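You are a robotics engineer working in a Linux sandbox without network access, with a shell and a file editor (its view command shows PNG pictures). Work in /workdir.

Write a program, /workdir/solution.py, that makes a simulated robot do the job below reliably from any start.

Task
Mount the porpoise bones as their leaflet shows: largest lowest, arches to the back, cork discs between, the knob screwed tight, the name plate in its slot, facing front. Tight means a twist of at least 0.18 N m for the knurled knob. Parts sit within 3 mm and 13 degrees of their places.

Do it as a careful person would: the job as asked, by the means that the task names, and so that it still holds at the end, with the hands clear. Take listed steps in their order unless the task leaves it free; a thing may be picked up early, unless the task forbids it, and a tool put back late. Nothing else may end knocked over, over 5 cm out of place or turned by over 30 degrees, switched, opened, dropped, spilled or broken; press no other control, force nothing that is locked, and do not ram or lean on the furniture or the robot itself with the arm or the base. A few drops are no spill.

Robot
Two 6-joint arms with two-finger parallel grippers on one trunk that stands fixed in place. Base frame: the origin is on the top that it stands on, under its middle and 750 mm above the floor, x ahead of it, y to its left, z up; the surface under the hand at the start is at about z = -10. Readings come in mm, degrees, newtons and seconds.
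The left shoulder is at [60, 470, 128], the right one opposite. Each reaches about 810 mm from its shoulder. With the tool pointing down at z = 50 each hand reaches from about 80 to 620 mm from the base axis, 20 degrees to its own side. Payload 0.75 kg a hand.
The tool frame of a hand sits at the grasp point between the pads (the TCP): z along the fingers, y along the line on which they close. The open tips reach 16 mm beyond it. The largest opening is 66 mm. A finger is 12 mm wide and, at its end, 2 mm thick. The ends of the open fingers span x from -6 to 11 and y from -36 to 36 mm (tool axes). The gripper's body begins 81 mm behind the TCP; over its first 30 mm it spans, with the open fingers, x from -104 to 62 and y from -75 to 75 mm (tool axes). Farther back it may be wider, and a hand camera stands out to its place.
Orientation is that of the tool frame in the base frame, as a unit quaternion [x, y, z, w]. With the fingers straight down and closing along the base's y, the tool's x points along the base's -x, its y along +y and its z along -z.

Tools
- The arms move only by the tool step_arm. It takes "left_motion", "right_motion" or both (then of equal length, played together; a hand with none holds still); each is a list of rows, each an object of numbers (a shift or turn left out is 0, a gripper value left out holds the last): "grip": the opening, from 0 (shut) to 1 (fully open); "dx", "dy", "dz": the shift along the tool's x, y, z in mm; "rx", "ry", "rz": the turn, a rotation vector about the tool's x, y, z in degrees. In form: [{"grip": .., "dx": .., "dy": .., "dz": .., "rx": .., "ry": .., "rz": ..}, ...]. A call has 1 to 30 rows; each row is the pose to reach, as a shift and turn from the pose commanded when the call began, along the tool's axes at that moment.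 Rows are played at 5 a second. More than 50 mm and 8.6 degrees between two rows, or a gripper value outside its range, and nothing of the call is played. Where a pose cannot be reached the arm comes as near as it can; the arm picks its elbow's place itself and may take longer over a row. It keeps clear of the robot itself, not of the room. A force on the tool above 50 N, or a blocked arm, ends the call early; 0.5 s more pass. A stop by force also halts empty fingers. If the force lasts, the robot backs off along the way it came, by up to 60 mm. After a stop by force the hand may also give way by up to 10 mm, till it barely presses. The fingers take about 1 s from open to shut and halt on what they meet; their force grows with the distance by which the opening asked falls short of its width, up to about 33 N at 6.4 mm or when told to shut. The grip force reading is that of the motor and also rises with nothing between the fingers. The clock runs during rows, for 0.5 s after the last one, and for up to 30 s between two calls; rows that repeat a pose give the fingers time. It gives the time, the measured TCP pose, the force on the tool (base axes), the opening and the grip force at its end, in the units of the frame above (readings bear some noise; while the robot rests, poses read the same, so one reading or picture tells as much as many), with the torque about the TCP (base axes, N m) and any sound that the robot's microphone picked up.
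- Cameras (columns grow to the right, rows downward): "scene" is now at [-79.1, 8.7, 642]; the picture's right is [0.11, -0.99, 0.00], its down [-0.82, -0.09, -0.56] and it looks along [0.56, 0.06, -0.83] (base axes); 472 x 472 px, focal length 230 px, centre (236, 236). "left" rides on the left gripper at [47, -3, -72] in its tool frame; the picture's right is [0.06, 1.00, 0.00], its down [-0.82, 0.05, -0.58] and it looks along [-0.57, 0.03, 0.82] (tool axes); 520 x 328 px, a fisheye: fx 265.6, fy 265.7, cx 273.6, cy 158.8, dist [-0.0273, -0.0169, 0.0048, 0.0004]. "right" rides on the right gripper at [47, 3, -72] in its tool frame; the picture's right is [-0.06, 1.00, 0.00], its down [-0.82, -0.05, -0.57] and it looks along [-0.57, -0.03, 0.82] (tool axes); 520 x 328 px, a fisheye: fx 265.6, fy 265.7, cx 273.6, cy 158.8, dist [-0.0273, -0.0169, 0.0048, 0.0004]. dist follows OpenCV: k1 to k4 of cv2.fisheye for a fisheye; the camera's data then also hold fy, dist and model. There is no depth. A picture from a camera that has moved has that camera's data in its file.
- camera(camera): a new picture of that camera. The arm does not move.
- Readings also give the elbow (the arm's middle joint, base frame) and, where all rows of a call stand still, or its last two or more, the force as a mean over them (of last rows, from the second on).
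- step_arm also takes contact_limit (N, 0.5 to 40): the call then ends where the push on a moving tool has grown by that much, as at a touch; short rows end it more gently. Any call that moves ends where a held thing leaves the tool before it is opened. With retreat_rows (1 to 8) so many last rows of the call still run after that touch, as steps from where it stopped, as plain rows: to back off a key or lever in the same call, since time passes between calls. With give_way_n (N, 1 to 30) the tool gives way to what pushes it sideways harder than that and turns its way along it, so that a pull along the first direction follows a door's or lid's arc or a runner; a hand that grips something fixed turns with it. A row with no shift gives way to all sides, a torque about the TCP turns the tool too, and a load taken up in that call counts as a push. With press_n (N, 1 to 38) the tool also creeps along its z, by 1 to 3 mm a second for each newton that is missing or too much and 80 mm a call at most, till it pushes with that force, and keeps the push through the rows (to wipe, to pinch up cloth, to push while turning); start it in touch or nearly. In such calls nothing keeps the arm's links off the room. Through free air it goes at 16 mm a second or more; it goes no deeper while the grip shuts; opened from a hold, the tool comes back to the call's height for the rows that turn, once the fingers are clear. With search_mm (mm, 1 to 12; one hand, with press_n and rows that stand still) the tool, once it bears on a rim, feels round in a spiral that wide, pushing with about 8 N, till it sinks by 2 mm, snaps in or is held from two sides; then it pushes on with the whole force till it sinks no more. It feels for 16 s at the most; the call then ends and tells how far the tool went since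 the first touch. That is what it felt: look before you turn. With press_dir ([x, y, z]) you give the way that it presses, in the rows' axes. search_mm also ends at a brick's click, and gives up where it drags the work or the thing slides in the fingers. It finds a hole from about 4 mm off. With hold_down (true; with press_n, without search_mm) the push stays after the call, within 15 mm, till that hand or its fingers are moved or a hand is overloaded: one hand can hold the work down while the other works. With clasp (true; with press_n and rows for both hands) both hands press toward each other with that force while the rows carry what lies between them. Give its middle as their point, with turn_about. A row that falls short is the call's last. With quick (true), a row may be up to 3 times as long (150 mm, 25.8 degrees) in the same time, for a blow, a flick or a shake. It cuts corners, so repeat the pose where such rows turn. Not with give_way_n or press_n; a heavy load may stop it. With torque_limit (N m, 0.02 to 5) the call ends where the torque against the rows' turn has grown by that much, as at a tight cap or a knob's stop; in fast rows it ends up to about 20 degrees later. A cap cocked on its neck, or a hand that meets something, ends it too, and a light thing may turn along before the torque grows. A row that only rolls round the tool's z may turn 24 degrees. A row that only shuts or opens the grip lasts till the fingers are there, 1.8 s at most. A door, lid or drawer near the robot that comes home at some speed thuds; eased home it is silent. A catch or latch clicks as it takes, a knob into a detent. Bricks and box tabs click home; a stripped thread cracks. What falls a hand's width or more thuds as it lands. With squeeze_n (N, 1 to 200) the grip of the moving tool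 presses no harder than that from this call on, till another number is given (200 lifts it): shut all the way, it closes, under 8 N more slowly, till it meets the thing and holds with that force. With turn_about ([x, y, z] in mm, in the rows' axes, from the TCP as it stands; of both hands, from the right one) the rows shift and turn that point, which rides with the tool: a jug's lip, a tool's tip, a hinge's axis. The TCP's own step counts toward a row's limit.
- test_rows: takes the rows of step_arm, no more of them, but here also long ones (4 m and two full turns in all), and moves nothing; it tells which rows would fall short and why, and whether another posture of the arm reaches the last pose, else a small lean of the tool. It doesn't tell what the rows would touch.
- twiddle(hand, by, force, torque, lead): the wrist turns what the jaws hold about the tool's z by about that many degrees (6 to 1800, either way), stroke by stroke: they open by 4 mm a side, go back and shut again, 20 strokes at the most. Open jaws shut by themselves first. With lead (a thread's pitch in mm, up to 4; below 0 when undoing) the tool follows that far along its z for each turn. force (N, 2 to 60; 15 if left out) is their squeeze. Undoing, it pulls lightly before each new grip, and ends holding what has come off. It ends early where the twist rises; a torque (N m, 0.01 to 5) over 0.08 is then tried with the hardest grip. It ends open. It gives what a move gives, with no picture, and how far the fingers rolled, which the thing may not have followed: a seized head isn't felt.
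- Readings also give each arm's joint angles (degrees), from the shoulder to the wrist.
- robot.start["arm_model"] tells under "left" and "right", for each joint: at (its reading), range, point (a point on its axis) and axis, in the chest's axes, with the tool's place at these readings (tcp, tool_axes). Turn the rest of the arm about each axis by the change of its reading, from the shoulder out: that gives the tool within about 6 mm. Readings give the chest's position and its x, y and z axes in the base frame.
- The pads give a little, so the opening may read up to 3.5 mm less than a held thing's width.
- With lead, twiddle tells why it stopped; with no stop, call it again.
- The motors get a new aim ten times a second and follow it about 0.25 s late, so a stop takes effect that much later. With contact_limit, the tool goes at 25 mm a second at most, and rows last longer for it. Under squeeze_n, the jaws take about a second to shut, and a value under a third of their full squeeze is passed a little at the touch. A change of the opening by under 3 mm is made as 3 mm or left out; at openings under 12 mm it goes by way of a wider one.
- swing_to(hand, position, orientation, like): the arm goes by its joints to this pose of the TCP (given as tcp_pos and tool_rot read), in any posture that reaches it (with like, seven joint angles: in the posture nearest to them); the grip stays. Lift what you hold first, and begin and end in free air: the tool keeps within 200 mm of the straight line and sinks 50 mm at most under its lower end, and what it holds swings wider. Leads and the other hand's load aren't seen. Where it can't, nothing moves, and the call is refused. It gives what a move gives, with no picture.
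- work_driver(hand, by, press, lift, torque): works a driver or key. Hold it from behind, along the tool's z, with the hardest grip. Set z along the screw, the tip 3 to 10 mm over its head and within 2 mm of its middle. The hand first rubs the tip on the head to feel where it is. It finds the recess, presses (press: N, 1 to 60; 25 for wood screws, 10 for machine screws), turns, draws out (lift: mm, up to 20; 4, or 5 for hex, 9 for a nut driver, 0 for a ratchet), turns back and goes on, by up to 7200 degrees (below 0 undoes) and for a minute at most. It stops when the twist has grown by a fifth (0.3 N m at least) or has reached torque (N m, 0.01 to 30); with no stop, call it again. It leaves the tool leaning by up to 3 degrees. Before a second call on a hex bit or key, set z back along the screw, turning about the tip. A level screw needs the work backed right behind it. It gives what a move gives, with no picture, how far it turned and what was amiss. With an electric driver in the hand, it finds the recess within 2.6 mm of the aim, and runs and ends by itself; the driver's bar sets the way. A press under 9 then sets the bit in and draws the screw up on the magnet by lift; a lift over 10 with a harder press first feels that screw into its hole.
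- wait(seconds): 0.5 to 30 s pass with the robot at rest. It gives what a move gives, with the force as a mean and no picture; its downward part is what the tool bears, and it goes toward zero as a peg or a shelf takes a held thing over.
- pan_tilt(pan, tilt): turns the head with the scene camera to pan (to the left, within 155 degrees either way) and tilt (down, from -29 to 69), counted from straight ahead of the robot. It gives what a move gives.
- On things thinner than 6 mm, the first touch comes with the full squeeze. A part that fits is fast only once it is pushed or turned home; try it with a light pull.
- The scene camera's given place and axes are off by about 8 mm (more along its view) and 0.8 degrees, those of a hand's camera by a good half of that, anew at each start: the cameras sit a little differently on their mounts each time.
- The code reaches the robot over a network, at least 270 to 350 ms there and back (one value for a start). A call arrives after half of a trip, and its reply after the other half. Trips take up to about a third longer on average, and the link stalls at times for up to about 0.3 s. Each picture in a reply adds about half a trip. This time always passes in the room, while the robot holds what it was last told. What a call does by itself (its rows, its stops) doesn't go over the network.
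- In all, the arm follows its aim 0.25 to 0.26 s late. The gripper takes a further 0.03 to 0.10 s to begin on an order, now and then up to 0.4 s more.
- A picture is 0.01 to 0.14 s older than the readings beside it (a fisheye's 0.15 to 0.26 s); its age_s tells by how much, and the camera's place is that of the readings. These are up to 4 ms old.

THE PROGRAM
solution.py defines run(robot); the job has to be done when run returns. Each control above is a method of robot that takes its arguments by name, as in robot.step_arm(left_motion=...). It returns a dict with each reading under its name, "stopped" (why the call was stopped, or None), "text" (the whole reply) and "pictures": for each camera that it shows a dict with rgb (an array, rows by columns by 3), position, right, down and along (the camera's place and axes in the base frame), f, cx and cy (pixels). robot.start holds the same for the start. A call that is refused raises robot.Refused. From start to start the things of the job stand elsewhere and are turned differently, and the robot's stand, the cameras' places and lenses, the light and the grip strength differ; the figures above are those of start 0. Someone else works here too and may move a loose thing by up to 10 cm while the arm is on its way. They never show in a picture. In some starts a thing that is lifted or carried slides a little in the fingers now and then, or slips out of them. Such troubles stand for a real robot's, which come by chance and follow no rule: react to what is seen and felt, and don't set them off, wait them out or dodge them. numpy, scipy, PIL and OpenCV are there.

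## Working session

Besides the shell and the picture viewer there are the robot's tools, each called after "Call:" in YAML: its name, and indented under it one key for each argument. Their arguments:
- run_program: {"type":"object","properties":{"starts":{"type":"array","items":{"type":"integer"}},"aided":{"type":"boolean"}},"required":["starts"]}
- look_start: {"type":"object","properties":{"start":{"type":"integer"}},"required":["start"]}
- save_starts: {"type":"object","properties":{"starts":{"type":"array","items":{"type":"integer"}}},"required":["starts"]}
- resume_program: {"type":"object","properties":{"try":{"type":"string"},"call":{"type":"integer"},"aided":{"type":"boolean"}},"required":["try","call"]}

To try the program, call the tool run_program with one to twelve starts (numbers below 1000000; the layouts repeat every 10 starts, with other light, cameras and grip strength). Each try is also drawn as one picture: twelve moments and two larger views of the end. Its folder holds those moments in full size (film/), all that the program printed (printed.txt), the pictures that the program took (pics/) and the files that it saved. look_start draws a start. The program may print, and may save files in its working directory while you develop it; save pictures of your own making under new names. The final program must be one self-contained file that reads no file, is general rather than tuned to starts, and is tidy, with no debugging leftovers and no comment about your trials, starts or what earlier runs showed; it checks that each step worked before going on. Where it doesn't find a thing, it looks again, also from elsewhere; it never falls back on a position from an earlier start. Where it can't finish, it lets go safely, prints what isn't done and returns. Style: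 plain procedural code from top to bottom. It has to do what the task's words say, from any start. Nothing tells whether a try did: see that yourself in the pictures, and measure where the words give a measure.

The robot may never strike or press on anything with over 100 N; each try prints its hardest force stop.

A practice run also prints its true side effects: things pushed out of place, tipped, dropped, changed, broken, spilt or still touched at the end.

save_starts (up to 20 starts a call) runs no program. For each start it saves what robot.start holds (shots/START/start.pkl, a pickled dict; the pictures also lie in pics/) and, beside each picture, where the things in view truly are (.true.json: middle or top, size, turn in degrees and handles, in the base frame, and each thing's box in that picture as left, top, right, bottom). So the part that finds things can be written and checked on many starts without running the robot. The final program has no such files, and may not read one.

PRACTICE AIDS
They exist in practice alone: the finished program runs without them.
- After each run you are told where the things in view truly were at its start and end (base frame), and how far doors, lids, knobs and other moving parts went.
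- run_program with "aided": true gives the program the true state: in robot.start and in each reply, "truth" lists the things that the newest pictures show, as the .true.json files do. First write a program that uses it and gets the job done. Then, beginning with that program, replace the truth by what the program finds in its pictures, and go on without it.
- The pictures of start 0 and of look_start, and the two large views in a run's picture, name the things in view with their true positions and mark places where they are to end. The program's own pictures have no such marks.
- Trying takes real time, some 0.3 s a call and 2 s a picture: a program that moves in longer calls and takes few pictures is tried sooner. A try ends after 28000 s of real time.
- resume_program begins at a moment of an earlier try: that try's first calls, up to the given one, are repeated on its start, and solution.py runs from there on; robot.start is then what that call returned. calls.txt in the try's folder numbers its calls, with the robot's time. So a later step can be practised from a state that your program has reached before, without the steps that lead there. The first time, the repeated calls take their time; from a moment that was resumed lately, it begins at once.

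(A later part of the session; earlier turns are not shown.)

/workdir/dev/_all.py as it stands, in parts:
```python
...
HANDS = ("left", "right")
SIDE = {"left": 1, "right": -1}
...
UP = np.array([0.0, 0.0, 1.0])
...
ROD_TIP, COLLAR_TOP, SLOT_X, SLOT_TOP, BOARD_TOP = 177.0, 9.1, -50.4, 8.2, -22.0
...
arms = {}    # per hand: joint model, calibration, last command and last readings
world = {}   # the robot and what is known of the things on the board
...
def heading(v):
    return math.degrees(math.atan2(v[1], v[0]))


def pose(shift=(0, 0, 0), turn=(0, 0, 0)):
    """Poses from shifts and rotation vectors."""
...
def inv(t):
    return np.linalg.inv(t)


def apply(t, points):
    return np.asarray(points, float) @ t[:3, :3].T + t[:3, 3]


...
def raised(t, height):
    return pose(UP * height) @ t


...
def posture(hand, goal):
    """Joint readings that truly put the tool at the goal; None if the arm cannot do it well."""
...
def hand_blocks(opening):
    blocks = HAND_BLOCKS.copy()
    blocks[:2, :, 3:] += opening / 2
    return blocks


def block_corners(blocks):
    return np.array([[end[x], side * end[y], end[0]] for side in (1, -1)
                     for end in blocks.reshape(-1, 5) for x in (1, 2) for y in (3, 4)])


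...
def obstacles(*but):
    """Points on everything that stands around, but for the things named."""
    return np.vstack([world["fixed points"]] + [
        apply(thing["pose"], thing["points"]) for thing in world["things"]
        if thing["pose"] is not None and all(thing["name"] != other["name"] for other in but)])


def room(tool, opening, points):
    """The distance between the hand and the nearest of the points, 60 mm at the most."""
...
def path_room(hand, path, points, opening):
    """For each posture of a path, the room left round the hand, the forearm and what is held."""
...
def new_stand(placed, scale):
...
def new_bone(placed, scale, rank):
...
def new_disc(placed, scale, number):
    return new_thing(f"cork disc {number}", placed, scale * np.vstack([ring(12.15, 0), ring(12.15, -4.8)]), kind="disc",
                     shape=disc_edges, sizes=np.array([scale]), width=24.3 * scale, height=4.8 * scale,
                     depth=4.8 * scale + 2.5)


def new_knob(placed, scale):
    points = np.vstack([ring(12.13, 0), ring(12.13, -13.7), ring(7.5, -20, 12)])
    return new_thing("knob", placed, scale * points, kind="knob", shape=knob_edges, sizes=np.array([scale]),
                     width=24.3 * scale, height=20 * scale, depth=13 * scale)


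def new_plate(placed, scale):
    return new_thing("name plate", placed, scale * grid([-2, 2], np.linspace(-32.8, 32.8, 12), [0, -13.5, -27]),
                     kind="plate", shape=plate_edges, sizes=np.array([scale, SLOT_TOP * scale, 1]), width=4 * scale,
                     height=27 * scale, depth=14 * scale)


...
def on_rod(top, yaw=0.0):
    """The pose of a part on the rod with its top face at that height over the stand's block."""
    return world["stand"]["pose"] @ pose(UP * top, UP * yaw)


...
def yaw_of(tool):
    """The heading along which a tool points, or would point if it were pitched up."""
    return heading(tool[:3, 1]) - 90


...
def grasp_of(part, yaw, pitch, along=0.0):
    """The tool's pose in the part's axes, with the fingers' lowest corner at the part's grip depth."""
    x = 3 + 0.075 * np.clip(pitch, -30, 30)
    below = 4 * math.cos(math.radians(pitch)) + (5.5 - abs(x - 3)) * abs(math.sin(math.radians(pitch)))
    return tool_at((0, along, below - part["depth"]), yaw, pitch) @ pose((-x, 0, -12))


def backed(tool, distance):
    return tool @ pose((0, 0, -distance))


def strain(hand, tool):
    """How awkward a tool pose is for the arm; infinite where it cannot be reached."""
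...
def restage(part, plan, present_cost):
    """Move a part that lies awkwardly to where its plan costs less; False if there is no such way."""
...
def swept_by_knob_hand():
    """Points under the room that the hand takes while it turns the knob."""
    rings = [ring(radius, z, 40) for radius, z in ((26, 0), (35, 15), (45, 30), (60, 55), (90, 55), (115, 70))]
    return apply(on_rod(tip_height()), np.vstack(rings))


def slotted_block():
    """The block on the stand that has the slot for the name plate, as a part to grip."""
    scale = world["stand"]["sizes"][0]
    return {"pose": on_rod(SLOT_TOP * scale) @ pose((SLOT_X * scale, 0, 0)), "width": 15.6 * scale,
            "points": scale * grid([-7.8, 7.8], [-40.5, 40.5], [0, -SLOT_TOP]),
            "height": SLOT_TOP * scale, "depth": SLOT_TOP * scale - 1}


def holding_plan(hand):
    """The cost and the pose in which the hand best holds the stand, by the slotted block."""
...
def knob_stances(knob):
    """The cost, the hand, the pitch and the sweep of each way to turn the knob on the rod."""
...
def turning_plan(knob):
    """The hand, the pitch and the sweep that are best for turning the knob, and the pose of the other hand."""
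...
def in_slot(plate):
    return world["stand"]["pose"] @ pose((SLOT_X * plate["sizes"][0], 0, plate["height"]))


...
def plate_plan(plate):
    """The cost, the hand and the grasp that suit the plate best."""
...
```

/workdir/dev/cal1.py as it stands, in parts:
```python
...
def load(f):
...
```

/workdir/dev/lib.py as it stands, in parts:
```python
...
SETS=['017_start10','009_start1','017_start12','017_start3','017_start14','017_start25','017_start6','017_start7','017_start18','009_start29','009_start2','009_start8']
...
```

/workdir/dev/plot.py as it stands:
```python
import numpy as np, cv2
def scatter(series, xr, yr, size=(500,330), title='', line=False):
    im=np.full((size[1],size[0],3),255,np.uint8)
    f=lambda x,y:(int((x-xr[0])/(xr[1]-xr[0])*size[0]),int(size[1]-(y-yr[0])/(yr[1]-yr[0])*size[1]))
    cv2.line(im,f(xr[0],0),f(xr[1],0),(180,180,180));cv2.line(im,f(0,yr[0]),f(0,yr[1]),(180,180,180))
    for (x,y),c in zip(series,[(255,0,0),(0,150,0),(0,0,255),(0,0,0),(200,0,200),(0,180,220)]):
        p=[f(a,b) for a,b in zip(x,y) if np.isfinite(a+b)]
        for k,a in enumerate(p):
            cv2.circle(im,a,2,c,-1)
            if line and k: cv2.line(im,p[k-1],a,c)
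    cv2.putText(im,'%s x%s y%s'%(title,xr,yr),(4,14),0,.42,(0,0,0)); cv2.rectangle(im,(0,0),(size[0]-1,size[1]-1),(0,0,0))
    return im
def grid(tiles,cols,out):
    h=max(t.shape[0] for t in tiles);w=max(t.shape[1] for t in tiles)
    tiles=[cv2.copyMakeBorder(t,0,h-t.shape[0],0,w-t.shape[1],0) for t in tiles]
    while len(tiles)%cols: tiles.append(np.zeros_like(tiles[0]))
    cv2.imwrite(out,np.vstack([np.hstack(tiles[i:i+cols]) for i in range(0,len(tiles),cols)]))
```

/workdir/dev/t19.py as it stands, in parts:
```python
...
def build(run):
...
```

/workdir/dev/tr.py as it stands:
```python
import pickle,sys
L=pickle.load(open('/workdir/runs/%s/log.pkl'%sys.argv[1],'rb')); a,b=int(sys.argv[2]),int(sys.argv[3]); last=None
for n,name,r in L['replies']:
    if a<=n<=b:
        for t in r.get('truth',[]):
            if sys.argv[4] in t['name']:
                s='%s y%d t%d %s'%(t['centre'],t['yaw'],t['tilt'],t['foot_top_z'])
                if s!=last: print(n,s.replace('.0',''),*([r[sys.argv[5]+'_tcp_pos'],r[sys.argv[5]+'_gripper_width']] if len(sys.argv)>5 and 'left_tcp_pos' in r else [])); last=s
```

```bash
cd /workdir && cat dev/lib.py | head -40; cat > dev/t31.py <<'E'
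from t19 import *
import lib
rng=np.random.default_rng(int(sys.argv[1]))
for k in range(int(sys.argv[2])):
    run=SETS[rng.integers(10)]
    order=build(run); out=[]; t0=time.time()
    S=world['stand']['pose']; new=pose((rng.uniform(250,405),rng.uniform(-115,100),S[2,3]),UP*rng.uniform(-8,8))
    M=new@inv(pose(S[:3,3],UP*heading(S[:3,0])))
    for t in world['things']: t['pose']=M@t['pose']
    lib.take=lambda *a:None
    lib.set_down=lambda h,P:p.update(pose=P)
    for p,f in zip(order,[threading_plan]*11+[knob_plan,plate_plan]):
        c,h,g,*t=f(p); w=''; at=p['pose'][:2,3].round()
        if c>15 and restage(p,f,c): w='R'; c,h,g,*t=f(p)
        out.append('%s%s%.0f'%(w,(h or '-')[0],c)+(str(at) if c>30 else ''))
        if p['kind']=='knob':
            try: x=turning_plan(p); out.append('T%s%d/%d'%(x[0][0],x[1],x[2]))
            except Trouble: out.append('NOTURN')
        world['stand']['sizes'][1]+=p['height']; p['pose']=on_rod(world['stand']['sizes'][1]); world['mounted'].append(p)
    print(run[-2:],new[:2,3].round(),round(heading(new[:3,0])),'%.2f'%p['sizes'][0],' '.join(out),round(time.time()-t0),flush=True)
E
cd /workdir && (OMP_NUM_THREADS=1 timeout 560 python dev/t31.py 1 12 > /tmp/a1 2>&1 & OMP_NUM_THREADS=1 timeout 560 python dev/t31.py 2 12 > /tmp/a2 2>&1; wait); cat /tmp/a1 /tmp/a2
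```

```text
import glob,pickle,json,sys,time,os
_src=''.join(open(f).read() for f in sorted(glob.glob('/workdir/dev/parts/*.py')))
open('/workdir/dev/_all.py','w').write(_src)
exec(compile(_src,'/workdir/dev/_all.py','exec'))
np.set_printoptions(precision=2,suppress=True,linewidth=200)
from plot import scatter, grid as tiles
class Fake: pass
def truth(st):
    return json.load(open('/workdir/shots/%d/pics/000_scene.true.json'%st))['things']
def load_log(f):
    D=pickle.load(open(f,'rb')); r=Fake(); r.start=D['start']; begin(r)
    V=[]
    for e in D['log']:
        note(e['reply']); r.camera=lambda camera,e=e:{'pictures':{camera:e['pic']}}
        v=look(e['hand']); v['tag']=e.get('tag'); V.append(v)
    return V
SPREAD=np.tile([1.5]*3+[2.5]*3+[5]*3+[.7]*3,2)
def full_calib(V):
    M=matched_rays(V)
    return calibrate(V,M,np.zeros(24),SPREAD,np.zeros(24),(25,15,10,7,5,3,2,1.4,1,.7,.5,.5,.5))
def load2(f, recal=True):
    D=pickle.load(open(f,'rb')); r=Fake(); r.start=D['start']; begin(r); V=D['views']
    x=D['x']
    if recal:
        if os.path.exists(f+'.x.npy'): x=np.load(f+'.x.npy')
        else:
            setx(x); W=[v for v in V if v['tag']=='survey']+[v for v in V if v['tag'] not in('survey','opening')][::3]
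            x=calibrate(W,matched_rays(W),np.zeros(24),SPREAD,x,(2,1,.7,.5,.5,.5))[0]; np.save(f+'.x.npy',x); print((x-D['x']).reshape(2,12))
    setx(x)
    return V,D['truth']
def setx(x):
    for hand,v in zip(HANDS,x.reshape(2,12)):
        arm=arms[hand]; arm['offset'],arm['mount']=v[:6].copy(),pose(v[6:9])@arm['told mount']@pose(turn=v[9:])
def proj(v,P): return pixels(v,apply(inv(camera_of(v)),P))
def zoom(v,centre,size,scale,pts=(),gamma=.8,cam=None):
    """upright crop round a world point; pts = list of (world points, bgr)"""
    cam=camera_of(v) if cam is None else cam
    pr=lambda P: pixels(v,apply(inv(cam),P))
    c=pr(centre); w,h=size
    A=np.array([[-scale,0,w/2+scale*c[0]],[0,-scale,h/2+scale*c[1]]])
14 [397. -84.] 7 1.06 r3 r2 r3 r1 r0 r2 r2 r1 r6 r1 r0 r1 Tr10/90 r2 4
25 [298. -24.] 5 1.04 r5 l0 r1 l0 l5 l1 r2 l1 l1 l1 -inf[398. -46.] r0 Tr5/90 r4 4
12 [ 335. -109.] 4 0.98 r3 r3 Rr1 l1 l4 r1 r2 l1 r1 r1 r3 r0 Tr0/90 r7 5
14 [333. -44.] 5 1.06 r4 l1 l4 l0 r0 l0 r3 r1 r3 l1 r0 r0 Tr5/90 r2 4
t1 [320. -86.] -2 1.01 r3 l1 r1 l0 l3 l1 r3 r1 r1 l1 r2 r0 Tr0/90 r5 4
t3 [282. -59.] 4 0.96 r3 l0 r0 l0 l6 l0 r2 l1 r3 l1 r1 r0 Tr0/90 r9 4
10 [325.  96.] 7 1.00 l2 l2 l3 l1 l2 r1 l0 r1 l1 r1 l2 l1 Tl0/90 r2 4
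12 [362.   1.] -4 0.98 r2 l1 l8 l1 Rl1 r0 r2 l0 l0 r1 l1 r3 Tr15/60 l4 5
t7 [400.  -4.] -6 0.98 r2 l0 l1 l1 l2 l1 r2 r0 l1 r0 Rl1 r4 Tr20/50 l4 5
t1 [347.  52.] 2 1.01 r2 l1 l2 r1 l3 r1 r2 r0 l0 r0 l2 l2 Tl5/90 r2 4
t7 [256.  -1.] -1 0.98 r3 l0 l2 l1 l2 l1 r2 r0 r1 r1 l2 r0 NOTURN r8 5
29 [260.  23.] 6 1.10 r7 l2 l3 l1 l2 r0 r2 r1 l1 l1 l2 r2 Tl5/90 r3 5
18 [296.  60.] -7 1.11 l7 l3 l2 l1 l2 r1 l1 r0 l0 r0 l2 l0 Tl0/90 r5 5
12 [343.  42.] -5 0.98 l1 l1 l3 r1 l3 r0 r2 l1 l0 r0 l1 l1 Tl5/90 l4 4
18 [293.  26.] 1 1.11 r8 l2 l3 l1 l2 r1 r2 r1 l1 r0 l2 l1 Tl5/90 r2 4
10 [273. -22.] 3 1.00 r4 l0 l3 l0 l2 r1 r2 l1 l1 r1 l1 r0 Tr0/90 r6 5
29 [348.  93.] 3 1.10 l6 l2 l2 l1 l2 r1 r3 l1 l1 l1 l1 l1 Tl0/90 r4 4
14 [311. -75.] -2 1.06 r4 l1 r2 l0 r0 l0 r3 r1 r3 l1 r1 r0 Tr0/90 r4 4
25 [388.  52.] -3 1.04 r6 l1 l1 l1 l2 r1 r3 r0 l0 r1 -inf[483.  16.] l2 Tl10/80 r2 4
25 [393. -14.] 3 1.04 r3 l0 l2 l0 Rr0 l1 r2 r1 l1 r1 -inf[492. -39.] r4 Tr20/60 r2 5
t7 [266. -72.] 6 0.98 r3 l0 r0 l0 l3 l0 r1 l1 r2 l1 r2 r0 Tl25/60 r8 5
t1 [355.  68.] 2 1.01 r3 l1 l2 r1 l3 r1 r2 r0 l0 r1 l2 l2 Tl5/90 r2 4
14 [330.  13.] 6 1.06 r4 l1 l4 l1 l2 l0 r6 r0 r3 r1 r0 r4 Tl15/80 r1 4
14 [318.  77.] 2 1.06 r4 l2 l3 r1 l2 l1 Rl1 r0 Rl1 r0 l2 l0 Tl0/90 r2 7
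```

```bash
cd /workdir && cat dev/parts/20_kin.py dev/parts/30_clear.py; cat > dev/t32.py <<'E'
from t19 import *
order=build(SETS[7]); things=[(t,t['pose']) for t in world['things'] if t['name'] in('rail','holder','leaflet')]; S=world['stand']['pose']; s0=world['stand']['sizes'][0]
for s,yaw in ((0.94,0),(1.0,6),(1.12,0)):
  print('scale',s,yaw)
  for x in (240,260,290,330,370,400,420):
    o=[]
    for y in (-120,-80,-50,-25,0):
        new=pose((x,y,S[2,3]),UP*yaw); M=new@inv(pose(S[:3,3],UP*heading(S[:3,0])))
        world['things']=[]; world['mounted']=[]
        for t,P in things:
            t['pose']=M@P; t['pose'][:2,3]=new[:2,3]+(t['pose'][:2,3]-new[:2,3])*(s/s0 if t['name']!='leaflet' else 1); world['things'].append(t)
        world['stand']=new_stand(new,s); world['floor']=S[2,3]+BOARD_TOP*s
        plate=new_plate([t for t,_ in things if t['name']=='holder'][0]['pose'],s)
        B=[new_bone(None,s,k) for k in range(6)]; D=[new_disc(None,s,k) for k in range(5)]; knob=new_knob(None,s)
        for p in B[:1]+[p for pair in zip(D,B[1:]) for p in pair]:
            world['stand']['sizes'][1]+=p['height']; p['pose']=on_rod(world['stand']['sizes'][1]); world['mounted'].append(p)
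        H=[holding_plan(h)[0] for h in HANDS]; K=knob_stances(knob)
        try: t=turning_plan(knob); t='%s%d/%d'%(t[0][0],t[1],t[2])
        except Trouble: t='NO'
        o.append('%-7s H%3.0f,%3.0f K%3.0f,%3.0f P%3.0f'%(t,*H,*[min([k[0] for k in K if k[1]==h]+[np.inf]) for h in HANDS],plate_plan(plate)[0]))
    print(x,' | '.join(o),flush=True)
E
python dev/t32.py
```

```text
# ---------------------------------------------------------------- arm model

def links(hand, q):
    """Motions of the six links from the model's posture to the joint readings q."""
    arm = arms[hand]
    steps = pose(turn=arm["axis"] * (np.asarray(q) - arm["at"])[..., None])
    steps[..., :3, 3] = arm["point"] - (steps[..., :3, :3] @ arm["point"][..., None])[..., 0]
    for j in range(1, 6):
        steps[..., j, :, :] = steps[..., j - 1, :, :] @ steps[..., j, :, :]
    return steps


def read_pose(hand, q):
    """The tool pose that the robot reports at the joint readings q."""
    return links(hand, q)[..., 5, :, :] @ arms[hand]["tcp"]


def tool_pose(hand, q=None):
    """The calibrated tool pose at the joint readings q, by default the present ones."""
    arm = arms[hand]
    return read_pose(hand, (arm["q"] if q is None else q) + arm["offset"])


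def joint_lines(hand, q):
    """A point on each joint's axis, and the axis."""
    arm, t = arms[hand], links(hand, q)
    axis = (t[..., :3, :3] @ arm["axis"][..., None])[..., 0]
    return (t[..., :3, :3] @ arm["point"][..., None])[..., 0] + t[..., :3, 3], axis


def solve(hand, goal, q):
    """Joint readings near q at which the robot reports the goal pose."""
    q = np.array(q, float)
    for _ in range(12):
        t = read_pose(hand, q + np.vstack([np.zeros(6), np.eye(6) * 0.01]))
        error = gap(t[0], goal)
        if np.abs(error).max() < 0.003:
            break
        jac = gap(t[0], t[1:]) / 0.01
        q += np.linalg.solve(jac @ jac.T + 1e-5 * np.eye(6), jac @ error)
    return q


def posture(hand, goal):
    """Joint readings that truly put the tool at the goal; None if the arm cannot do it well."""
    arm = arms[hand]
    wrist = apply(goal, [0, 0, -199.8]) - arm["point"][1]
    upper, lower, crank = 305.8, 300.0, 11.3
    cos_bend = (wrist @ wrist - upper ** 2 - lower ** 2) / (2 * upper * lower)
    if abs(cos_bend) > 0.985:
        return None
    bend = math.acos(cos_bend)
    lean = (math.atan2(math.hypot(wrist[0], wrist[1]), wrist[2])
            - math.atan2(lower * math.sin(bend), upper + lower * cos_bend))
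    q = np.array([-SIDE[hand] * heading(wrist), math.degrees(lean) - crank,
                  math.degrees(bend) + crank, 0, 0, 0])
    straight = read_pose(hand, q)
    axes = joint_lines(hand, q)[1] @ straight[:3, :3]
    r = (inv(straight) @ goal)[:3, :3]
    sign = np.sign(axes[4, 1])
    q[3] = heading(sign * r[:2, 2]) * np.sign(axes[3, 2])
    q[4] = math.degrees(math.acos(np.clip(r[2, 2], -1, 1)))
    q[5] = heading(sign * r[2, :2] * [-1, 1]) * np.sign(axes[5, 2])
    if q[4] < 11 + max(0, arm["offset"][4]) or abs(q[3]) > 100:
        return None
    q = solve(hand, goal, q) - arm["offset"]
    inside = (q > arm["range"][:, 0] + 3).all() and (q < arm["range"][:, 1] - 3).all()
    return q if inside else None


def lag(hand, q):
    """How far each joint rests off its command by weight, and the half width of its friction."""
    points, axes = joint_lines(hand, q)
    palm = (read_pose(hand, q) @ [-10, 0, -110, 1])[..., :3]
    load = 0
    for mass, place, last in ((0.6, points[..., 2, :], 1), (0.6, points[..., 4, :], 2), (0.7, palm, 5)):
        moment = np.cross(UP, place[..., None, :] - points) * axes
        load = load + mass * moment.sum(-1) * (np.arange(6) <= last) / 1000
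    droop = load * [0, -1.4, -1.6, -6, -5, 0]
    return droop, np.abs(load) * 0.9 + [0.26, 0.11, 0.13, 0.13, 0.12, 0.2]


def wind_up(hand, q, force):
    """How far each joint's command has to lead for the fingertips to push with the force."""
    points, axes = joint_lines(hand, q + arms[hand]["offset"])
    tip = (tool_pose(hand, q) @ [0, 0, 16, 1])[..., None, :3]
    return np.degrees(np.cross(axes, tip - points) @ np.asarray(force, float) / 1000 / STIFFNESS)


# ---------------------------------------------------------------- keeping clear of things

# The hand as tapered blocks in the tool frame. Each end: z, x from, x to, |y| from, |y| to.
# The first two blocks are a finger and move outward as the hand opens.
HAND_BLOCKS = np.array([
    [[-45, -23, 33, 0, 24], [16, -3, 9, 0, 2.5]],
    [[-81, -25, 33, -6, 36], [-45, -23, 33, 0, 30]],
    [[-150, -27, 27, -1, 76], [-81, -27, 27, -1, 76]],
    [[-96, 20, 63, -1, 20], [-60, 30, 63, -1, 20]],
    [[-114, -106, -63, -1, 22], [-96, -104, -100, -1, 22]],
    [[-145, -112, -20, -1, 22], [-114, -106, -63, -1, 22]],
    [[-230, -35, 35, -1, 40], [-125, -35, 35, -1, 40]]], float)


def hand_blocks(opening):
    blocks = HAND_BLOCKS.copy()
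    blocks[:2, :, 3:] += opening / 2
    return blocks


def block_corners(blocks):
    return np.array([[end[x], side * end[y], end[0]] for side in (1, -1)
                     for end in blocks.reshape(-1, 5) for x in (1, 2) for y in (3, 4)])


def ring(radius, z, count=24):
    return flat(np.arange(count) * 360 / count) * radius + UP * z


def grid(xs, ys, zs):
    return np.stack(np.meshgrid(xs, ys, zs, indexing="ij"), -1).reshape(-1, 3).astype(float)


def robot_points():
    """The camera mast and the feet of the two arms."""
    mast = [ring(56 if z <= 70 else 42 if z <= 140 else 28, z, 20) for z in range(-10, 400, 20)]
    feet = [ring(65, z, 20) + arms[hand]["point"][0] * [1, 1, 0] for hand in HANDS for z in range(20, 160, 20)]
    plates = grid(np.arange(0, 161, 10), [-400, -370, 370, 400], [10])
    return np.vstack(mast + feet + [plates])


def obstacles(*but):
    """Points on everything that stands around, but for the things named."""
    return np.vstack([world["fixed points"]] + [
        apply(thing["pose"], thing["points"]) for thing in world["things"]
        if thing["pose"] is not None and all(thing["name"] != other["name"] for other in but)])


def room(tool, opening, points):
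    """The distance between the hand and the nearest of the points, 60 mm at the most."""
    p = apply(inv(tool), points)
    p[:, 1] = np.abs(p[:, 1])
    p = p[(p[:, 2] < 76) & (p[:, 2] > -290) & (p[:, 1] < 136) & (np.abs(p[:, 0] + 25) < 150)]
    if not len(p):
        return 60.0
    rear, front = hand_blocks(opening).transpose(1, 0, 2)[:, :, None, :]
    share = np.clip((p[:, 2] - rear[..., 0]) / (front[..., 0] - rear[..., 0]), 0, 1)
    cut = rear + share[..., None] * (front - rear)
    square = (cut[..., 0] - p[:, 2]) ** 2
    for k in (0, 1):
        square += (np.clip(p[:, k], cut[..., 2 * k + 1], cut[..., 2 * k + 2]) - p[:, k]) ** 2
    return min(60.0, math.sqrt(square.min()))


def path_room(hand, path, points, opening):
    """For each posture of a path, the room left round the hand, the forearm and what is held."""
    arm, out = arms[hand], []
    corners = block_corners(hand_blocks(opening))
    held = arm["held"]
    tree = cKDTree(points) if held else None
    for tool, joints in zip(tool_pose(hand, path), joint_lines(hand, path + arm["offset"])[0]):
        forearm = joints[4] - joints[2]
        along = np.clip((points - joints[2]) @ forearm / (forearm @ forearm), 0.3, 1)
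        free = min(room(tool, opening, points), apply(tool, corners)[:, 2].min() - world["floor"],
                   np.linalg.norm(points - joints[2] - along[:, None] * forearm, axis=1).min() - 40)
        if held:
            carried = apply(tool @ held["in hand"], held["points"])
            free = min(free, tree.query(carried)[0].min(), carried[:, 2].min() - world["floor"])
        out.append(free)
    return np.array(out)

scale 0.94 0
240 r0/90   H  9,inf K 17,  0 Pinf | r0/90   H 10,inf K 11,  0 Pinf | r0/90   H 16,inf K  6,  0 Pinf | NO      Hinf,inf K  1,  0 Pinf | NO      Hinf,inf K  0,  0 P 13
260 r0/90   H  8, 14 K 19,  0 P 15 | r0/90   H  9,inf K 13,  0 P 13 | r0/90   H 10,inf K  7,  0 P 12 | r0/90   H 14,inf K  1,  0 P 12 | NO      Hinf,inf K  0,  0 P 11
290 r0/90   H  6,  7 K 21,  0 P 13 | r0/90   H  7,  9 K 15,  0 P 12 | r0/90   H  7, 10 K  9,  0 P 11 | r5/90   H  7,  9 K  4,  0 P 11 | r5/90   H  8,  8 K  1,  1 P 10
330 r0/90   H  4,  4 Kinf,  0 P 11 | r0/90   H  4,  4 K 17,  0 P 11 | r0/90   H  5,  4 K 13,  0 P  9 | r5/90   H  5,  4 K  9,  1 P  8 | l10/80  H  4,  4 K  3,  3 P  7
370 r0/90   H  3,  4 Kinf,  0 P  9 | r0/90   H  3,  4 K 21,  0 P  7 | r5/90   H  3,  4 K 15,  1 P  7 | r10/80  H  3,  3 K 13,  3 P  6 | l15/60  H  3,  3 K  8,  9 P  6
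400 r0/90   H  2,  3 Kinf,  0 P  6 | r5/90   H  2,  3 Kinf,  0 P  6 | r10/80  H  3,  3 K 18,  3 P  6 | r20/70  H  3,  3 K 15,  7 P  5 | r20/50  H  3,  3 K 11, 11 P  5
420 r5/90   H  2,  3 Kinf,  0 P  5 | r10/90  H  2,  3 Kinf,  1 P  5 | r15/70  H  2,  3 K 21,  6 P  5 | r20/60  H  3,  3 K 17,  9 P  5 | r25/50  H  3,  3 K 13, 13 P  4
scale 1.0 6
240 l30/40  Hinf,  4 K 18,  0 Pinf | l25/50  Hinf,  5 K 13,  0 Pinf | l20/70  Hinf,  5 K  7,  0 Pinf | l10/90  Hinf,  5 K  1,  0 Pinf | l5/90   Hinf,  5 K  0,  0 Pinf
260 l30/30  Hinf,  4 K 20,  0 P  9 | l25/50  Hinf,  4 K 13,  0 Pinf | l15/60  Hinf,  4 K  8,  0 Pinf | l10/80  Hinf,  4 K  3,  0 Pinf | l5/90   H 17,  4 K  0,  0 P 11
290 r0/90   H  7,  3 Kinf,  0 P  7 | r0/90   H  8,  3 K 15,  0 P  6 | r0/90   H  9,  3 K 11,  0 P  5 | r5/90   H  9,  3 K  6,  0 P  5 | l10/90  H  9,  3 K  1,  1 P  4
330 r0/90   H  5,  3 Kinf,  0 P  6 | r0/90   H  6,  3 K 18,  0 P  5 | r5/90   H  6,  3 K 13,  0 P  4 | r10/90  H  6,  3 K  9,  1 P  4 | l15/70  H  6,  3 K  6,  6 P  4
370 r0/90   H  3,  3 Kinf,  0 P  5 | r5/90   H  4,  3 Kinf,  0 P  4 | r10/90  H  4,  3 K 17,  1 P  4 | r15/70  H  4,  3 K 13,  6 P  4 | l20/60  H  4,  3 K  9,  9 P  3
400 r0/90   H  2,  3 Kinf,  0 P  4 | r5/90   H  3,  3 Kinf,  1 P  4 | r10/70  H  3,  3 K 20,  5 P  4 | r20/60  H  3,  3 K 16,  9 P  3 | l25/50  H  3,  2 K 13, 13 P  3
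420 r5/90   H  1,  3 Kinf,  0 P  4 | r10/90  H  2,  3 Kinf,  1 P  4 | r20/70  H  2,  2 Kinf,  7 P  3 | r20/50  H  3,  2 K 18, 11 P  3 | l25/40  H  3,  2 K 15, 15 P  3
scale 1.12 0
240 r0/90   H  2,  3 K 22,  0 Pinf | r0/90   H  3,  4 K 13,  0 Pinf | r0/90   H  3,  4 K  9,  0 Pinf | r5/90   H  4,  4 K  4,  0 Pinf | l5/90   H  4,  4 K  1,  1 P 14
260 r0/90   H  1,  3 Kinf,  0 Pinf | r0/90   H  2,  3 K 15,  0 Pinf | r0/90   H  3,  3 K 11,  0 Pinf | r5/90   H  3,  3 K  6,  0 P 14 | l10/90  H  4,  3 K  1,  1 P  4
290 r0/90   H  1,  2 Kinf,  0 P  6 | r0/90   H  2,  2 K 17,  0 P  5 | r0/90   H  2,  2 K 13,  0 P  4 | r5/90   H  2,  2 K  9,  1 P  4 | l10/80  H  3,  2 K  3,  3 P  3
330 r0/90   H  1,  2 Kinf,  0 P  5 | r0/90   H  1,  2 K 21,  0 P  4 | r5/90   H  1,  2 K 15,  1 P  3 | r10/80  H  2,  2 K 11,  3 P  3 | l20/70  H  2,  2 K  7,  7 P  2
370 r0/90   H  1,  2 Kinf,  0 P  4 | r5/90   H  1,  2 Kinf,  1 P  3 | r10/80  H  1,  2 K 18,  3 P  2 | r20/70  H  1,  1 K 15,  7 P  2 | r25/60  H  1,  1 K 11, 11 P  2
400 r5/90   H  1,  2 Kinf,  0 P  3 | r10/90  H  1,  2 Kinf,  1 P  3 | r20/70  H  1,  1 Kinf,  7 P  2 | r20/50  H  1,  1 K 18, 11 P  2 | r25/40  H  1,  1 K 15, 15 P  2
420 r5/90   H  1,  2 Kinf,  1 P  3 | r15/70  H  1,  2 Kinf,  6 P  2 | r20/60  H  1,  1 Kinf,  9 P  2 | r25/50  H  1,  1 K 21, 13 P  2 | l30/50  H  1,  1 K 16, 17 P  2
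```

```bash
cd /workdir && cat > dev/t33.py <<'E'
from t19 import *
order=build(SETS[7]); things=[(t,t['pose']) for t in world['things'] if t['name'] in('rail','holder','leaflet')]; S=world['stand']['pose']; s0=world['stand']['sizes'][0]
def setup(s,yaw,x,y):
    new=pose((x,y,S[2,3]),UP*yaw); M=new@inv(pose(S[:3,3],UP*heading(S[:3,0])))
    world['things']=[]; world['mounted']=[]
    for t,P in things:
        t['pose']=M@P; t['pose'][:2,3]=new[:2,3]+(t['pose'][:2,3]-new[:2,3])*(s/s0 if t['name']!='leaflet' else 1); world['things'].append(t)
    world['stand']=new_stand(new,s); world['floor']=S[2,3]+BOARD_TOP*s
    plate=new_plate([t for t,_ in things if t['name']=='holder'][0]['pose'],s)
    B=[new_bone(None,s,k) for k in range(6)]; D=[new_disc(None,s,k) for k in range(5)]; knob=new_knob(None,s)
    for p in B[:1]+[p for pair in zip(D,B[1:]) for p in pair]:
        world['stand']['sizes'][1]+=p['height']; p['pose']=on_rod(world['stand']['sizes'][1]); world['mounted'].append(p)
    return plate,knob
def why(hand,part,grasp,points):
    tool,opening=part['pose']@grasp,part['width']+16
    bottom = apply(part["pose"], part["points"])[:, 2].min() - max(0, part["depth"] - part["height"])
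    tips, body = (apply(tool, block_corners(blocks))[:, 2].min() for blocks in np.split(hand_blocks(opening), [1]))
    above = points[points[:, 2] > bottom + 1]; q=posture(hand,backed(tool,45))
    return 'tip%.1f body%.0f st %.0f %.0f %.0f free %.1f clear %.0f'%(tips-bottom,body-max(bottom,world['floor']),strain(hand,tool),strain(hand,backed(tool,45)),strain(hand,raised(tool,40)),min(room(t, width, above) for width in (part["width"], opening) for t in (tool, backed(tool, 20))),-1 if q is None else path_room(hand,q[None],points,opening)[0]), posture(hand,tool)
if __name__=='__main__':
  print(arms['left']['range'].T,[arms[h]['offset'] for h in HANDS])
  for c in ((0.94,0,260,0),(1.0,6,260,-80)):
    plate,knob=setup(*c); block=slotted_block(); points=np.vstack([obstacles(world["stand"]), swept_by_knob_hand()])
    for pitch in (24,30,36,42,48,54): print(c,pitch,*why('left',block,grasp_of(block,-90,pitch,36*c[0]),points))
  points=obstacles(plate); print(plate['pose'][:3,3])
  for h in HANDS:
    for pitch in (25,35,50):
        g=grasp_of(plate,-90*SIDE[h],pitch,22*SIDE[h]); t=in_slot(plate)@g
        print(h,pitch,*why(h,plate,g,points),'slot %.0f %.0f'%(strain(h,t),room(t,14,points[points[:,2]>t[2,3]])))
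E
python dev/t33.py
```

```text
[[-175. -104.    2. -175. -105. -175.]
 [ 175.   70.  178.  175.  126.  175.]] [array([-1.05,  0.19,  0.23,  1.67,  1.29, -2.73]), array([ 0.08,  0.13,  0.06,  0.73, -0.42,  2.18])]
(0.94, 0, 260, 0) 24 tip0.8 body47 st 0 0 0 free 0.0 clear -12 [ 67.72  16.01 108.83  15.18  32.4  -32.97]
(0.94, 0, 260, 0) 30 tip0.7 body40 st 2 1 0 free 0.0 clear 0 [ 66.51  14.36 113.68  25.97  25.26 -44.  ]
(0.94, 0, 260, 0) 36 tip0.7 body30 st 5 3 2 free 0.0 clear 0 [ 65.23  13.28 118.27  44.15  19.6  -62.58]
(0.94, 0, 260, 0) 42 tip0.7 body21 st 8 5 5 free 5.5 clear 0 [ 63.92  12.89 122.47  71.47  17.29 -90.45]
(0.94, 0, 260, 0) 48 tip0.6 body11 st inf 7 7 free 9.8 clear 9 None
(0.94, 0, 260, 0) 54 tip0.6 body2 st inf inf inf free 10.6 clear -1 None
(1.0, 6, 260, -80) 24 tip0.8 body47 st 0 0 0 free 0.0 clear -9 [ 73.59  27.77  89.38   5.67  37.85 -13.51]
(1.0, 6, 260, -80) 30 tip0.8 body40 st 1 0 0 free 0.0 clear 0 [ 73.08  25.48  95.39  10.33  28.55 -18.17]
(1.0, 6, 260, -80) 36 tip0.7 body30 st 4 2 2 free 3.4 clear 0 [ 72.55  23.77 100.96  19.27  19.53 -27.17]
(1.0, 6, 260, -80) 42 tip0.7 body21 st 9 7 6 free 9.8 clear 1 [ 72.01  22.74 105.98  40.62  11.66 -48.64]
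(1.0, 6, 260, -80) 48 tip0.6 body11 st inf inf inf free 11.2 clear -1 None
(1.0, 6, 260, -80) 54 tip0.6 body2 st inf inf inf free 11.9 clear -1 None
[106.01  83.37  29.62]
left 25 tip12.8 body58 st 4 1 1 free 5.1 clear 45 [ 83.94   1.64 132.68  -0.4   19.02   0.55] slot 0 5
left 35 tip12.7 body44 st inf 8 8 free 4.8 clear 43 None slot 2 7
left 50 tip12.6 body20 st inf inf inf free 4.8 clear -1 None slot inf 9
right 25 tip12.8 body58 st 0 0 0 free 0.0 clear 10 [ 82.59  27.5   92.63   8.9   36.12 -22.23] slot 1 5
right 35 tip12.7 body44 st 3 2 1 free 0.0 clear 8 [ 81.58  24.43 101.99  22.8   21.31 -36.24] slot 2 7
right 50 tip12.6 body20 st inf inf 12 free 0.0 clear -1 None slot 14 9
```

```bash
cd /workdir && cat > dev/t34.py <<'E'
from t33 import *
order=build(SETS[5]); S=world['stand']['pose']; P0=[t['pose'] for t in world['things']]
Lp=[t for t in world['things'] if t['name']=='leaflet'][0]['points']; Ls=apply(inv(S),Lp); print([ (z,Ls[abs(Ls[:,2]-z)<7][:,0].mean().round()) for z in(-15,50,100,200)],Ls.min(0),Ls.max(0))
print((inv(S)@order[10]['pose'])[:3,3],heading((inv(S)@order[10]['pose'])[:3,0]))
for x,y,yaw in((298,-24,5),(393,-14,3)):
    M=pose((x,y,S[2,3]),UP*yaw)@inv(pose(S[:3,3],UP*heading(S[:3,0])))
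    for t,P in zip(world['things'],P0): t['pose']=M@P
    world['stand']['sizes'][1]=9.5
    for p in order[:10]: world['stand']['sizes'][1]+=p['height']; p['pose']=on_rod(world['stand']['sizes'][1])
    p=order[10]; points=obstacles(p)
    for h in HANDS:
        for yw in (45,135,-45,-135):
            for pitch in(-15,0,15,30,40):
                w=why(h,p,grasp_of(p,yw,pitch),points)
                if w[1] is not None: print(x,h,yw,round(yaw_of(p['pose']@grasp_of(p,yw,pitch))),pitch,w[0])
E
python dev/t34.py | cut -c1-110; grep -n "bone 6" runs/025_start55/log.txt | cut -c1-150 | head -20; python dev/tr.py 025_start55 500 530 "smallest" | head -20 | cut -c1-200
```

```text
[(-15, np.float64(150.0)), (50, np.float64(184.0)), (100, np.float64(212.0)), (200, np.float64(271.0))] [ 140.
[ 96.96 -30.82  -2.17] -87.09278866508822
298 left 45 -37 15 tip11.4 body64 st 0 0 0 free 0.0 clear 0
298 left 45 -37 30 tip11.3 body50 st 0 0 0 free 0.0 clear 0
298 left 45 -37 40 tip11.2 body35 st 2 1 1 free 0.0 clear 0
298 left -45 -127 30 tip11.3 body50 st 6 4 8 free 0.3 clear 4
298 left -45 -127 40 tip11.2 body35 st 4 2 3 free 0.0 clear 0
298 left -135 -217 -15 tip11.4 body65 st 2 2 2 free 0.0 clear 0
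298 right 45 -37 -15 tip11.4 body65 st 1 1 1 free 0.0 clear 6
298 right 45 -37 0 tip11.5 body73 st 1 1 1 free 0.0 clear 0
298 right 45 -37 15 tip11.4 body64 st 1 1 1 free 0.0 clear 0
298 right 45 -37 30 tip11.3 body50 st 1 1 1 free 0.0 clear 0
298 right 45 -37 40 tip11.2 body35 st 2 2 2 free 0.0 clear 0
298 right 135 53 0 tip11.5 body73 st 0 0 0 free 0.0 clear 0
298 right 135 53 15 tip11.4 body64 st 0 0 0 free 0.0 clear 0
298 right 135 53 30 tip11.3 body50 st 1 1 0 free 0.0 clear 0
298 right -135 -217 -15 tip11.4 body65 st 1 1 1 free 0.0 clear 0
298 right -135 -217 0 tip11.5 body73 st 1 1 1 free 0.0 clear 8
298 right -135 -217 15 tip11.4 body64 st 1 1 1 free 0.0 clear 29
298 right -135 -217 30 tip11.3 body50 st 1 1 1 free 0.5 clear 3
298 right -135 -217 40 tip11.2 body35 st 2 2 2 free 0.0 clear 0
393 left 45 -39 30 tip11.3 body50 st 0 0 0 free 0.0 clear 0
393 left 45 -39 40 tip11.2 body35 st 1 1 0 free 0.0 clear 0
393 right 135 51 15 tip11.4 body64 st 0 0 0 free 0.0 clear 0
393 right 135 51 30 tip11.3 body50 st 0 0 0 free 0.0 clear 0
393 right 135 51 40 tip11.2 body35 st 4 4 2 free 0.0 clear 3
8:[87] find bone 6 0.85 [357.5 -47.   17.9] -80.75 [ 0. -0.  1.] 0.00
259:[516] checkpoint bone 6
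260:[516] plan bone 6 5.40 left [0]
261:[516] take bone 6 left -125.75 22.00
262:[522] measure bone 6 2 [-0.3 -0.4  0.3  0.  -0.  -0. ] 0.00
263:[522] TROUBLE the bone 6 is not where it was
266:[545] find bone 6 0.97 [ 353.9 -112.4   18.4] -81.80 [0. 0. 1.] 0.00
267:[551] measure bone 6 3 [ 0.2 -0.1  0.2  0.  -0.  -0.2] 0.88
268:[551] measure bone 6 3 [-0.  0. -0.  0. -0.  0.] 0.87
269:[551] checkpoint bone 6
270:[551] plan bone 6 2.02 right [0]
271:[551] take bone 6 right 53.02 22.00
272:[556] measure bone 6 2 [ 0.   0.5 -0.1  0.  -0.  -0.1] 0.93
273:[559] measure bone 6 3 [-0.1 -0.1  0.1 -0.   0.   0.3] 0.89
274:[559] measure bone 6 1 [-0.1 -0.1 -0.   0.   0.   0. ] 0.88
276:[563] held bone 6 [-0.3  0.4 -0.   0.  -0.  -0.6] 0.90 0.85
277:[565] held bone 6 [-0.  -0.   0.1  0.   0.  -0.1] 0.90 0.89
278:[567] held bone 6 [-0. -0.  0.  0. -0.  0.] 0.87 0.90
500 [278, -27, 127] y-83 t0 [116, 139]
500 [275, -28, 154] y-83 t0 [144, 165]
500 [365, -56, 8] y-170 t0 [-2, 18]
501 [278, -27, 127] y-83 t0 [116, 139]
501 [275, -28, 154] y-83 t0 [144, 165]
501 [365, -56, 8] y-170 t0 [-2, 18]
502 [278, -27, 128] y-83 t0 [116, 139]
502 [275, -28, 154] y-83 t0 [144, 165]
502 [365, -56, 8] y-170 t0 [-2, 18]
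503 [278, -28, 127] y-83 t0 [116, 139]
503 [275, -28, 154] y-83 t0 [144, 165]
503 [365, -56, 8] y-170 t0 [-2, 18]
504 [278, -28, 128] y-83 t0 [117, 139]
504 [275, -29, 154] y-83 t0 [144, 165]
504 [365, -56, 8] y-170 t0 [-2, 18]
505 [278, -28, 128] y-83 t0 [116, 139]
505 [275, -28, 154] y-83 t0 [144, 165]
505 [365, -56, 8] y-170 t0 [-2, 18]
506 [278, -28, 127] y-83 t0 [116, 139]
506 [275, -28, 154] y-83 t0 [144, 165]
```

```bash
cd /workdir && cat > dev/t35.py <<'E'
from t19 import *
for run in SETS:
    order=build(run); S=world['stand']['pose']; s=world['stand']['sizes'][0]
    o=[]
    for p in order[0:11:2]+order[11:]:
        P=inv(S)@p['pose']; o.append('(%4d,%4d%s)'%(*(P[:2,3]/s),' %4d'%heading(P[:3,0]) if p['kind']=='bone' else ''))
    print('%d,%4d %2d %.2f'%(*S[:2,3],heading(S[:3,0]),s),' '.join(o))
E
python dev/t35.py; python - <<'E'
import json
for st in (7,17,27):
    T=json.load(open('/workdir/shots/%d/pics/000_scene.true.json'%st))['things']
    print([(t['name'][:9],t['size'],t['centre'][:2]) for t in T if 'board' in t['name'] or 'stand' in t['name'] or t['name'].startswith('largest')])
E
```

```text
323,  32  2 1.00 (  57,-199    4) (  58, 198   -6) ( -63, 270  -56) ( -55,-245  -35) ( -39,-106    7) (  -5, 106   -5) (-141,-191) (-135, 180)
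261, -52 -3 1.01 (  59,-199    4) (  59, 199   -6) ( -23, 257 -141) (-124,-281 -126) ( -38,-106    7) ( -89, 119  -89) (-130,-199) (-135, 180)
395, -33  1 0.98 (  55,-151    0) (  66, 233  178) ( -48, 236 -174) ( -75,-268  -96) ( -96,-142  -20) (  -4, 106   -4) (-161,-189) (-135, 179)
289, -52  0 0.96 (  51,-286   -2) (  57, 199   -6) ( -23, 286  162) ( -97,-302   83) (  51,-159 -171) ( -84, 173  -15) (-141,-215) (-135, 179)
354, -59 -3 1.06 ( 109,-263  -67) (  56, 199   -5) ( -63, 199    5) ( -13,-266 -174) (  65,-158  152) ( -62, 108   -5) (-126,-170) (-135, 179)
257, -28  7 1.04 (  57,-198    3) (  34, 157  -11) (  27, 283   19) ( -29,-231 -151) ( -39,-106    6) (  93, -29  -87) (-131,-198) (-135, 179)
321, -96 -1 1.08 (  54,-198    2) (  97, 226   92) ( -49, 262    9) ( -32,-253  115) ( -39,-107    6) (-137, 246  123) (-136,-173) (-136, 178)
268, -24  0 0.98 (  57,-199    3) (  57, 198   -5) (-155, 276   92) ( -71,-260  -37) ( -39,-107    7) ( -54, 128  110) (-150,-192) (-136, 178)
344, -97 -3 1.11 (  57,-199    3) (  58, 199   -6) ( -32, 219  -77) ( -49,-251  -12) ( -38,-106    7) (  -4, 106   -5) (-133,-179) (-135, 180)
340, -38  6 1.10 (  58,-199    3) (  59, 199   -5) ( -62, 198    5) ( -17,-218  105) ( -38,-106    6) (  -4, 106   -5) (-131,-199) (-135, 179)
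[('largest v', [117.0, 83.0, 24.0], [346.0, -219.0])]
[('largest v', [117.0, 83.0, 24.0], [346.0, -219.0])]
[('largest v', [117.0, 83.0, 24.0], [346.0, -219.0])]Traceback (most recent call last):
  File "/workdir/dev/t35.py", line 3, in <module>
    order=build(run); S=world['stand']['pose']; s=world['stand']['sizes'][0]
  File "/workdir/dev/t19.py", line 3, in build
    V=load_survey(run); maps={'views':V}; LOG['lines'].clear(); f='dev/world_%s.pkl'%run
  File "/workdir/dev/lib.py", line 101, in load_survey
    if not os.path.exists(f): np.save(f,full_calib(V)[0])
                                        ~~~~~~~~~~^^^
  File "/workdir/dev/lib.py", line 20, in full_calib
    return calibrate(V,M,np.zeros(24),SPREAD,np.zeros(24),(25,15,10,7,5,3,2,1.4,1,.7,.5,.5,.5))
TypeError: calibrate() takes 2 positional arguments but 6 were given
```

```bash
cd /workdir && cat > dev/t36.py <<'E'
from t19 import *
for run in SETS[:10]:
    order=build(run); S=world['stand']['pose']; s=world['stand']['sizes'][0]
    o=[]
    for p in order[0:11:2]+order[11:12]:
        B=apply(p['pose'],p['points'])[:,:2]; best=min((cKDTree(X[X[:,2]<70][:,:2]).query(B)[0].min(),t['name'][:1]+t['name'][-1]) for t in world['things']+[dict(name='fix',pose=pose(),points=world['fixed points'])] if t is not p for X in [apply(t['pose'],t['points'])])
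        o.append('%3d%s'%best)
    L=apply(inv(S),[t for t in world['things'] if t['name']=='leaflet'][0]['points'])
    print(' '.join(o),'leaflet',L.min(0).round(),L.max(0).round(),'%.2f'%s,[(apply(inv(S),order[k]['pose'][:3,3])/s).round()[:2] for k in (1,3,5,7,9)] if run==SETS[0] else '')
E
python dev/t36.py
```

```text
 14lt  23lt  35hr  66b1  11sd  18sd  28rl leaflet [ 136. -213.  -22.] [292. 232. 242.] 1.00 [array([-132., -121.]), array([-132.,  -73.]), array([-132.,   25.]), array([-132.,  -24.]), array([-131.,   73.])]
 13lt  21lt  38b2   7fx  11sd  18rl  38rl leaflet [ 140. -205.  -22.] [298. 239. 254.] 1.01 
 17lt  39b3  30hr  70kb  14c1  18sd  32rl leaflet [ 136. -205.  -22.] [291. 228. 242.] 0.98 
 31b5  16lt  53b6  24fx  31b1  29hr  49b4 leaflet [ 126. -209.  -21.] [290. 236. 255.] 0.96 
 47lt  26lt  20b6  54b1  58lt  20b3  12rl leaflet [ 147. -202.  -23.] [310. 243. 253.] 1.06 
 13lt  27b3  27b2  58b5  12sd  12sd  39rl leaflet [ 141. -218.  -23.] [304. 239. 253.] 1.04 
 29lt   2lt  51b6  47b1  12sd  17hr  14rl leaflet [ 142. -188.  -24.] [309. 237. 240.] 1.08 
  8lt  18lt  39hr  60fx  11sd  48hr  31rl leaflet [ 128. -217.  -21.] [292. 240. 255.] 0.98 
 33lt  35b3  35b2  69b1  13sd  20sd  22rl leaflet [ 165. -198.  -24.] [318. 234. 240.] 1.11 
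 21b4  35lt  52hr  21b1  12sd  20sd  44rl leaflet [ 163. -202.  -24.] [320. 243. 252.] 1.10 
```

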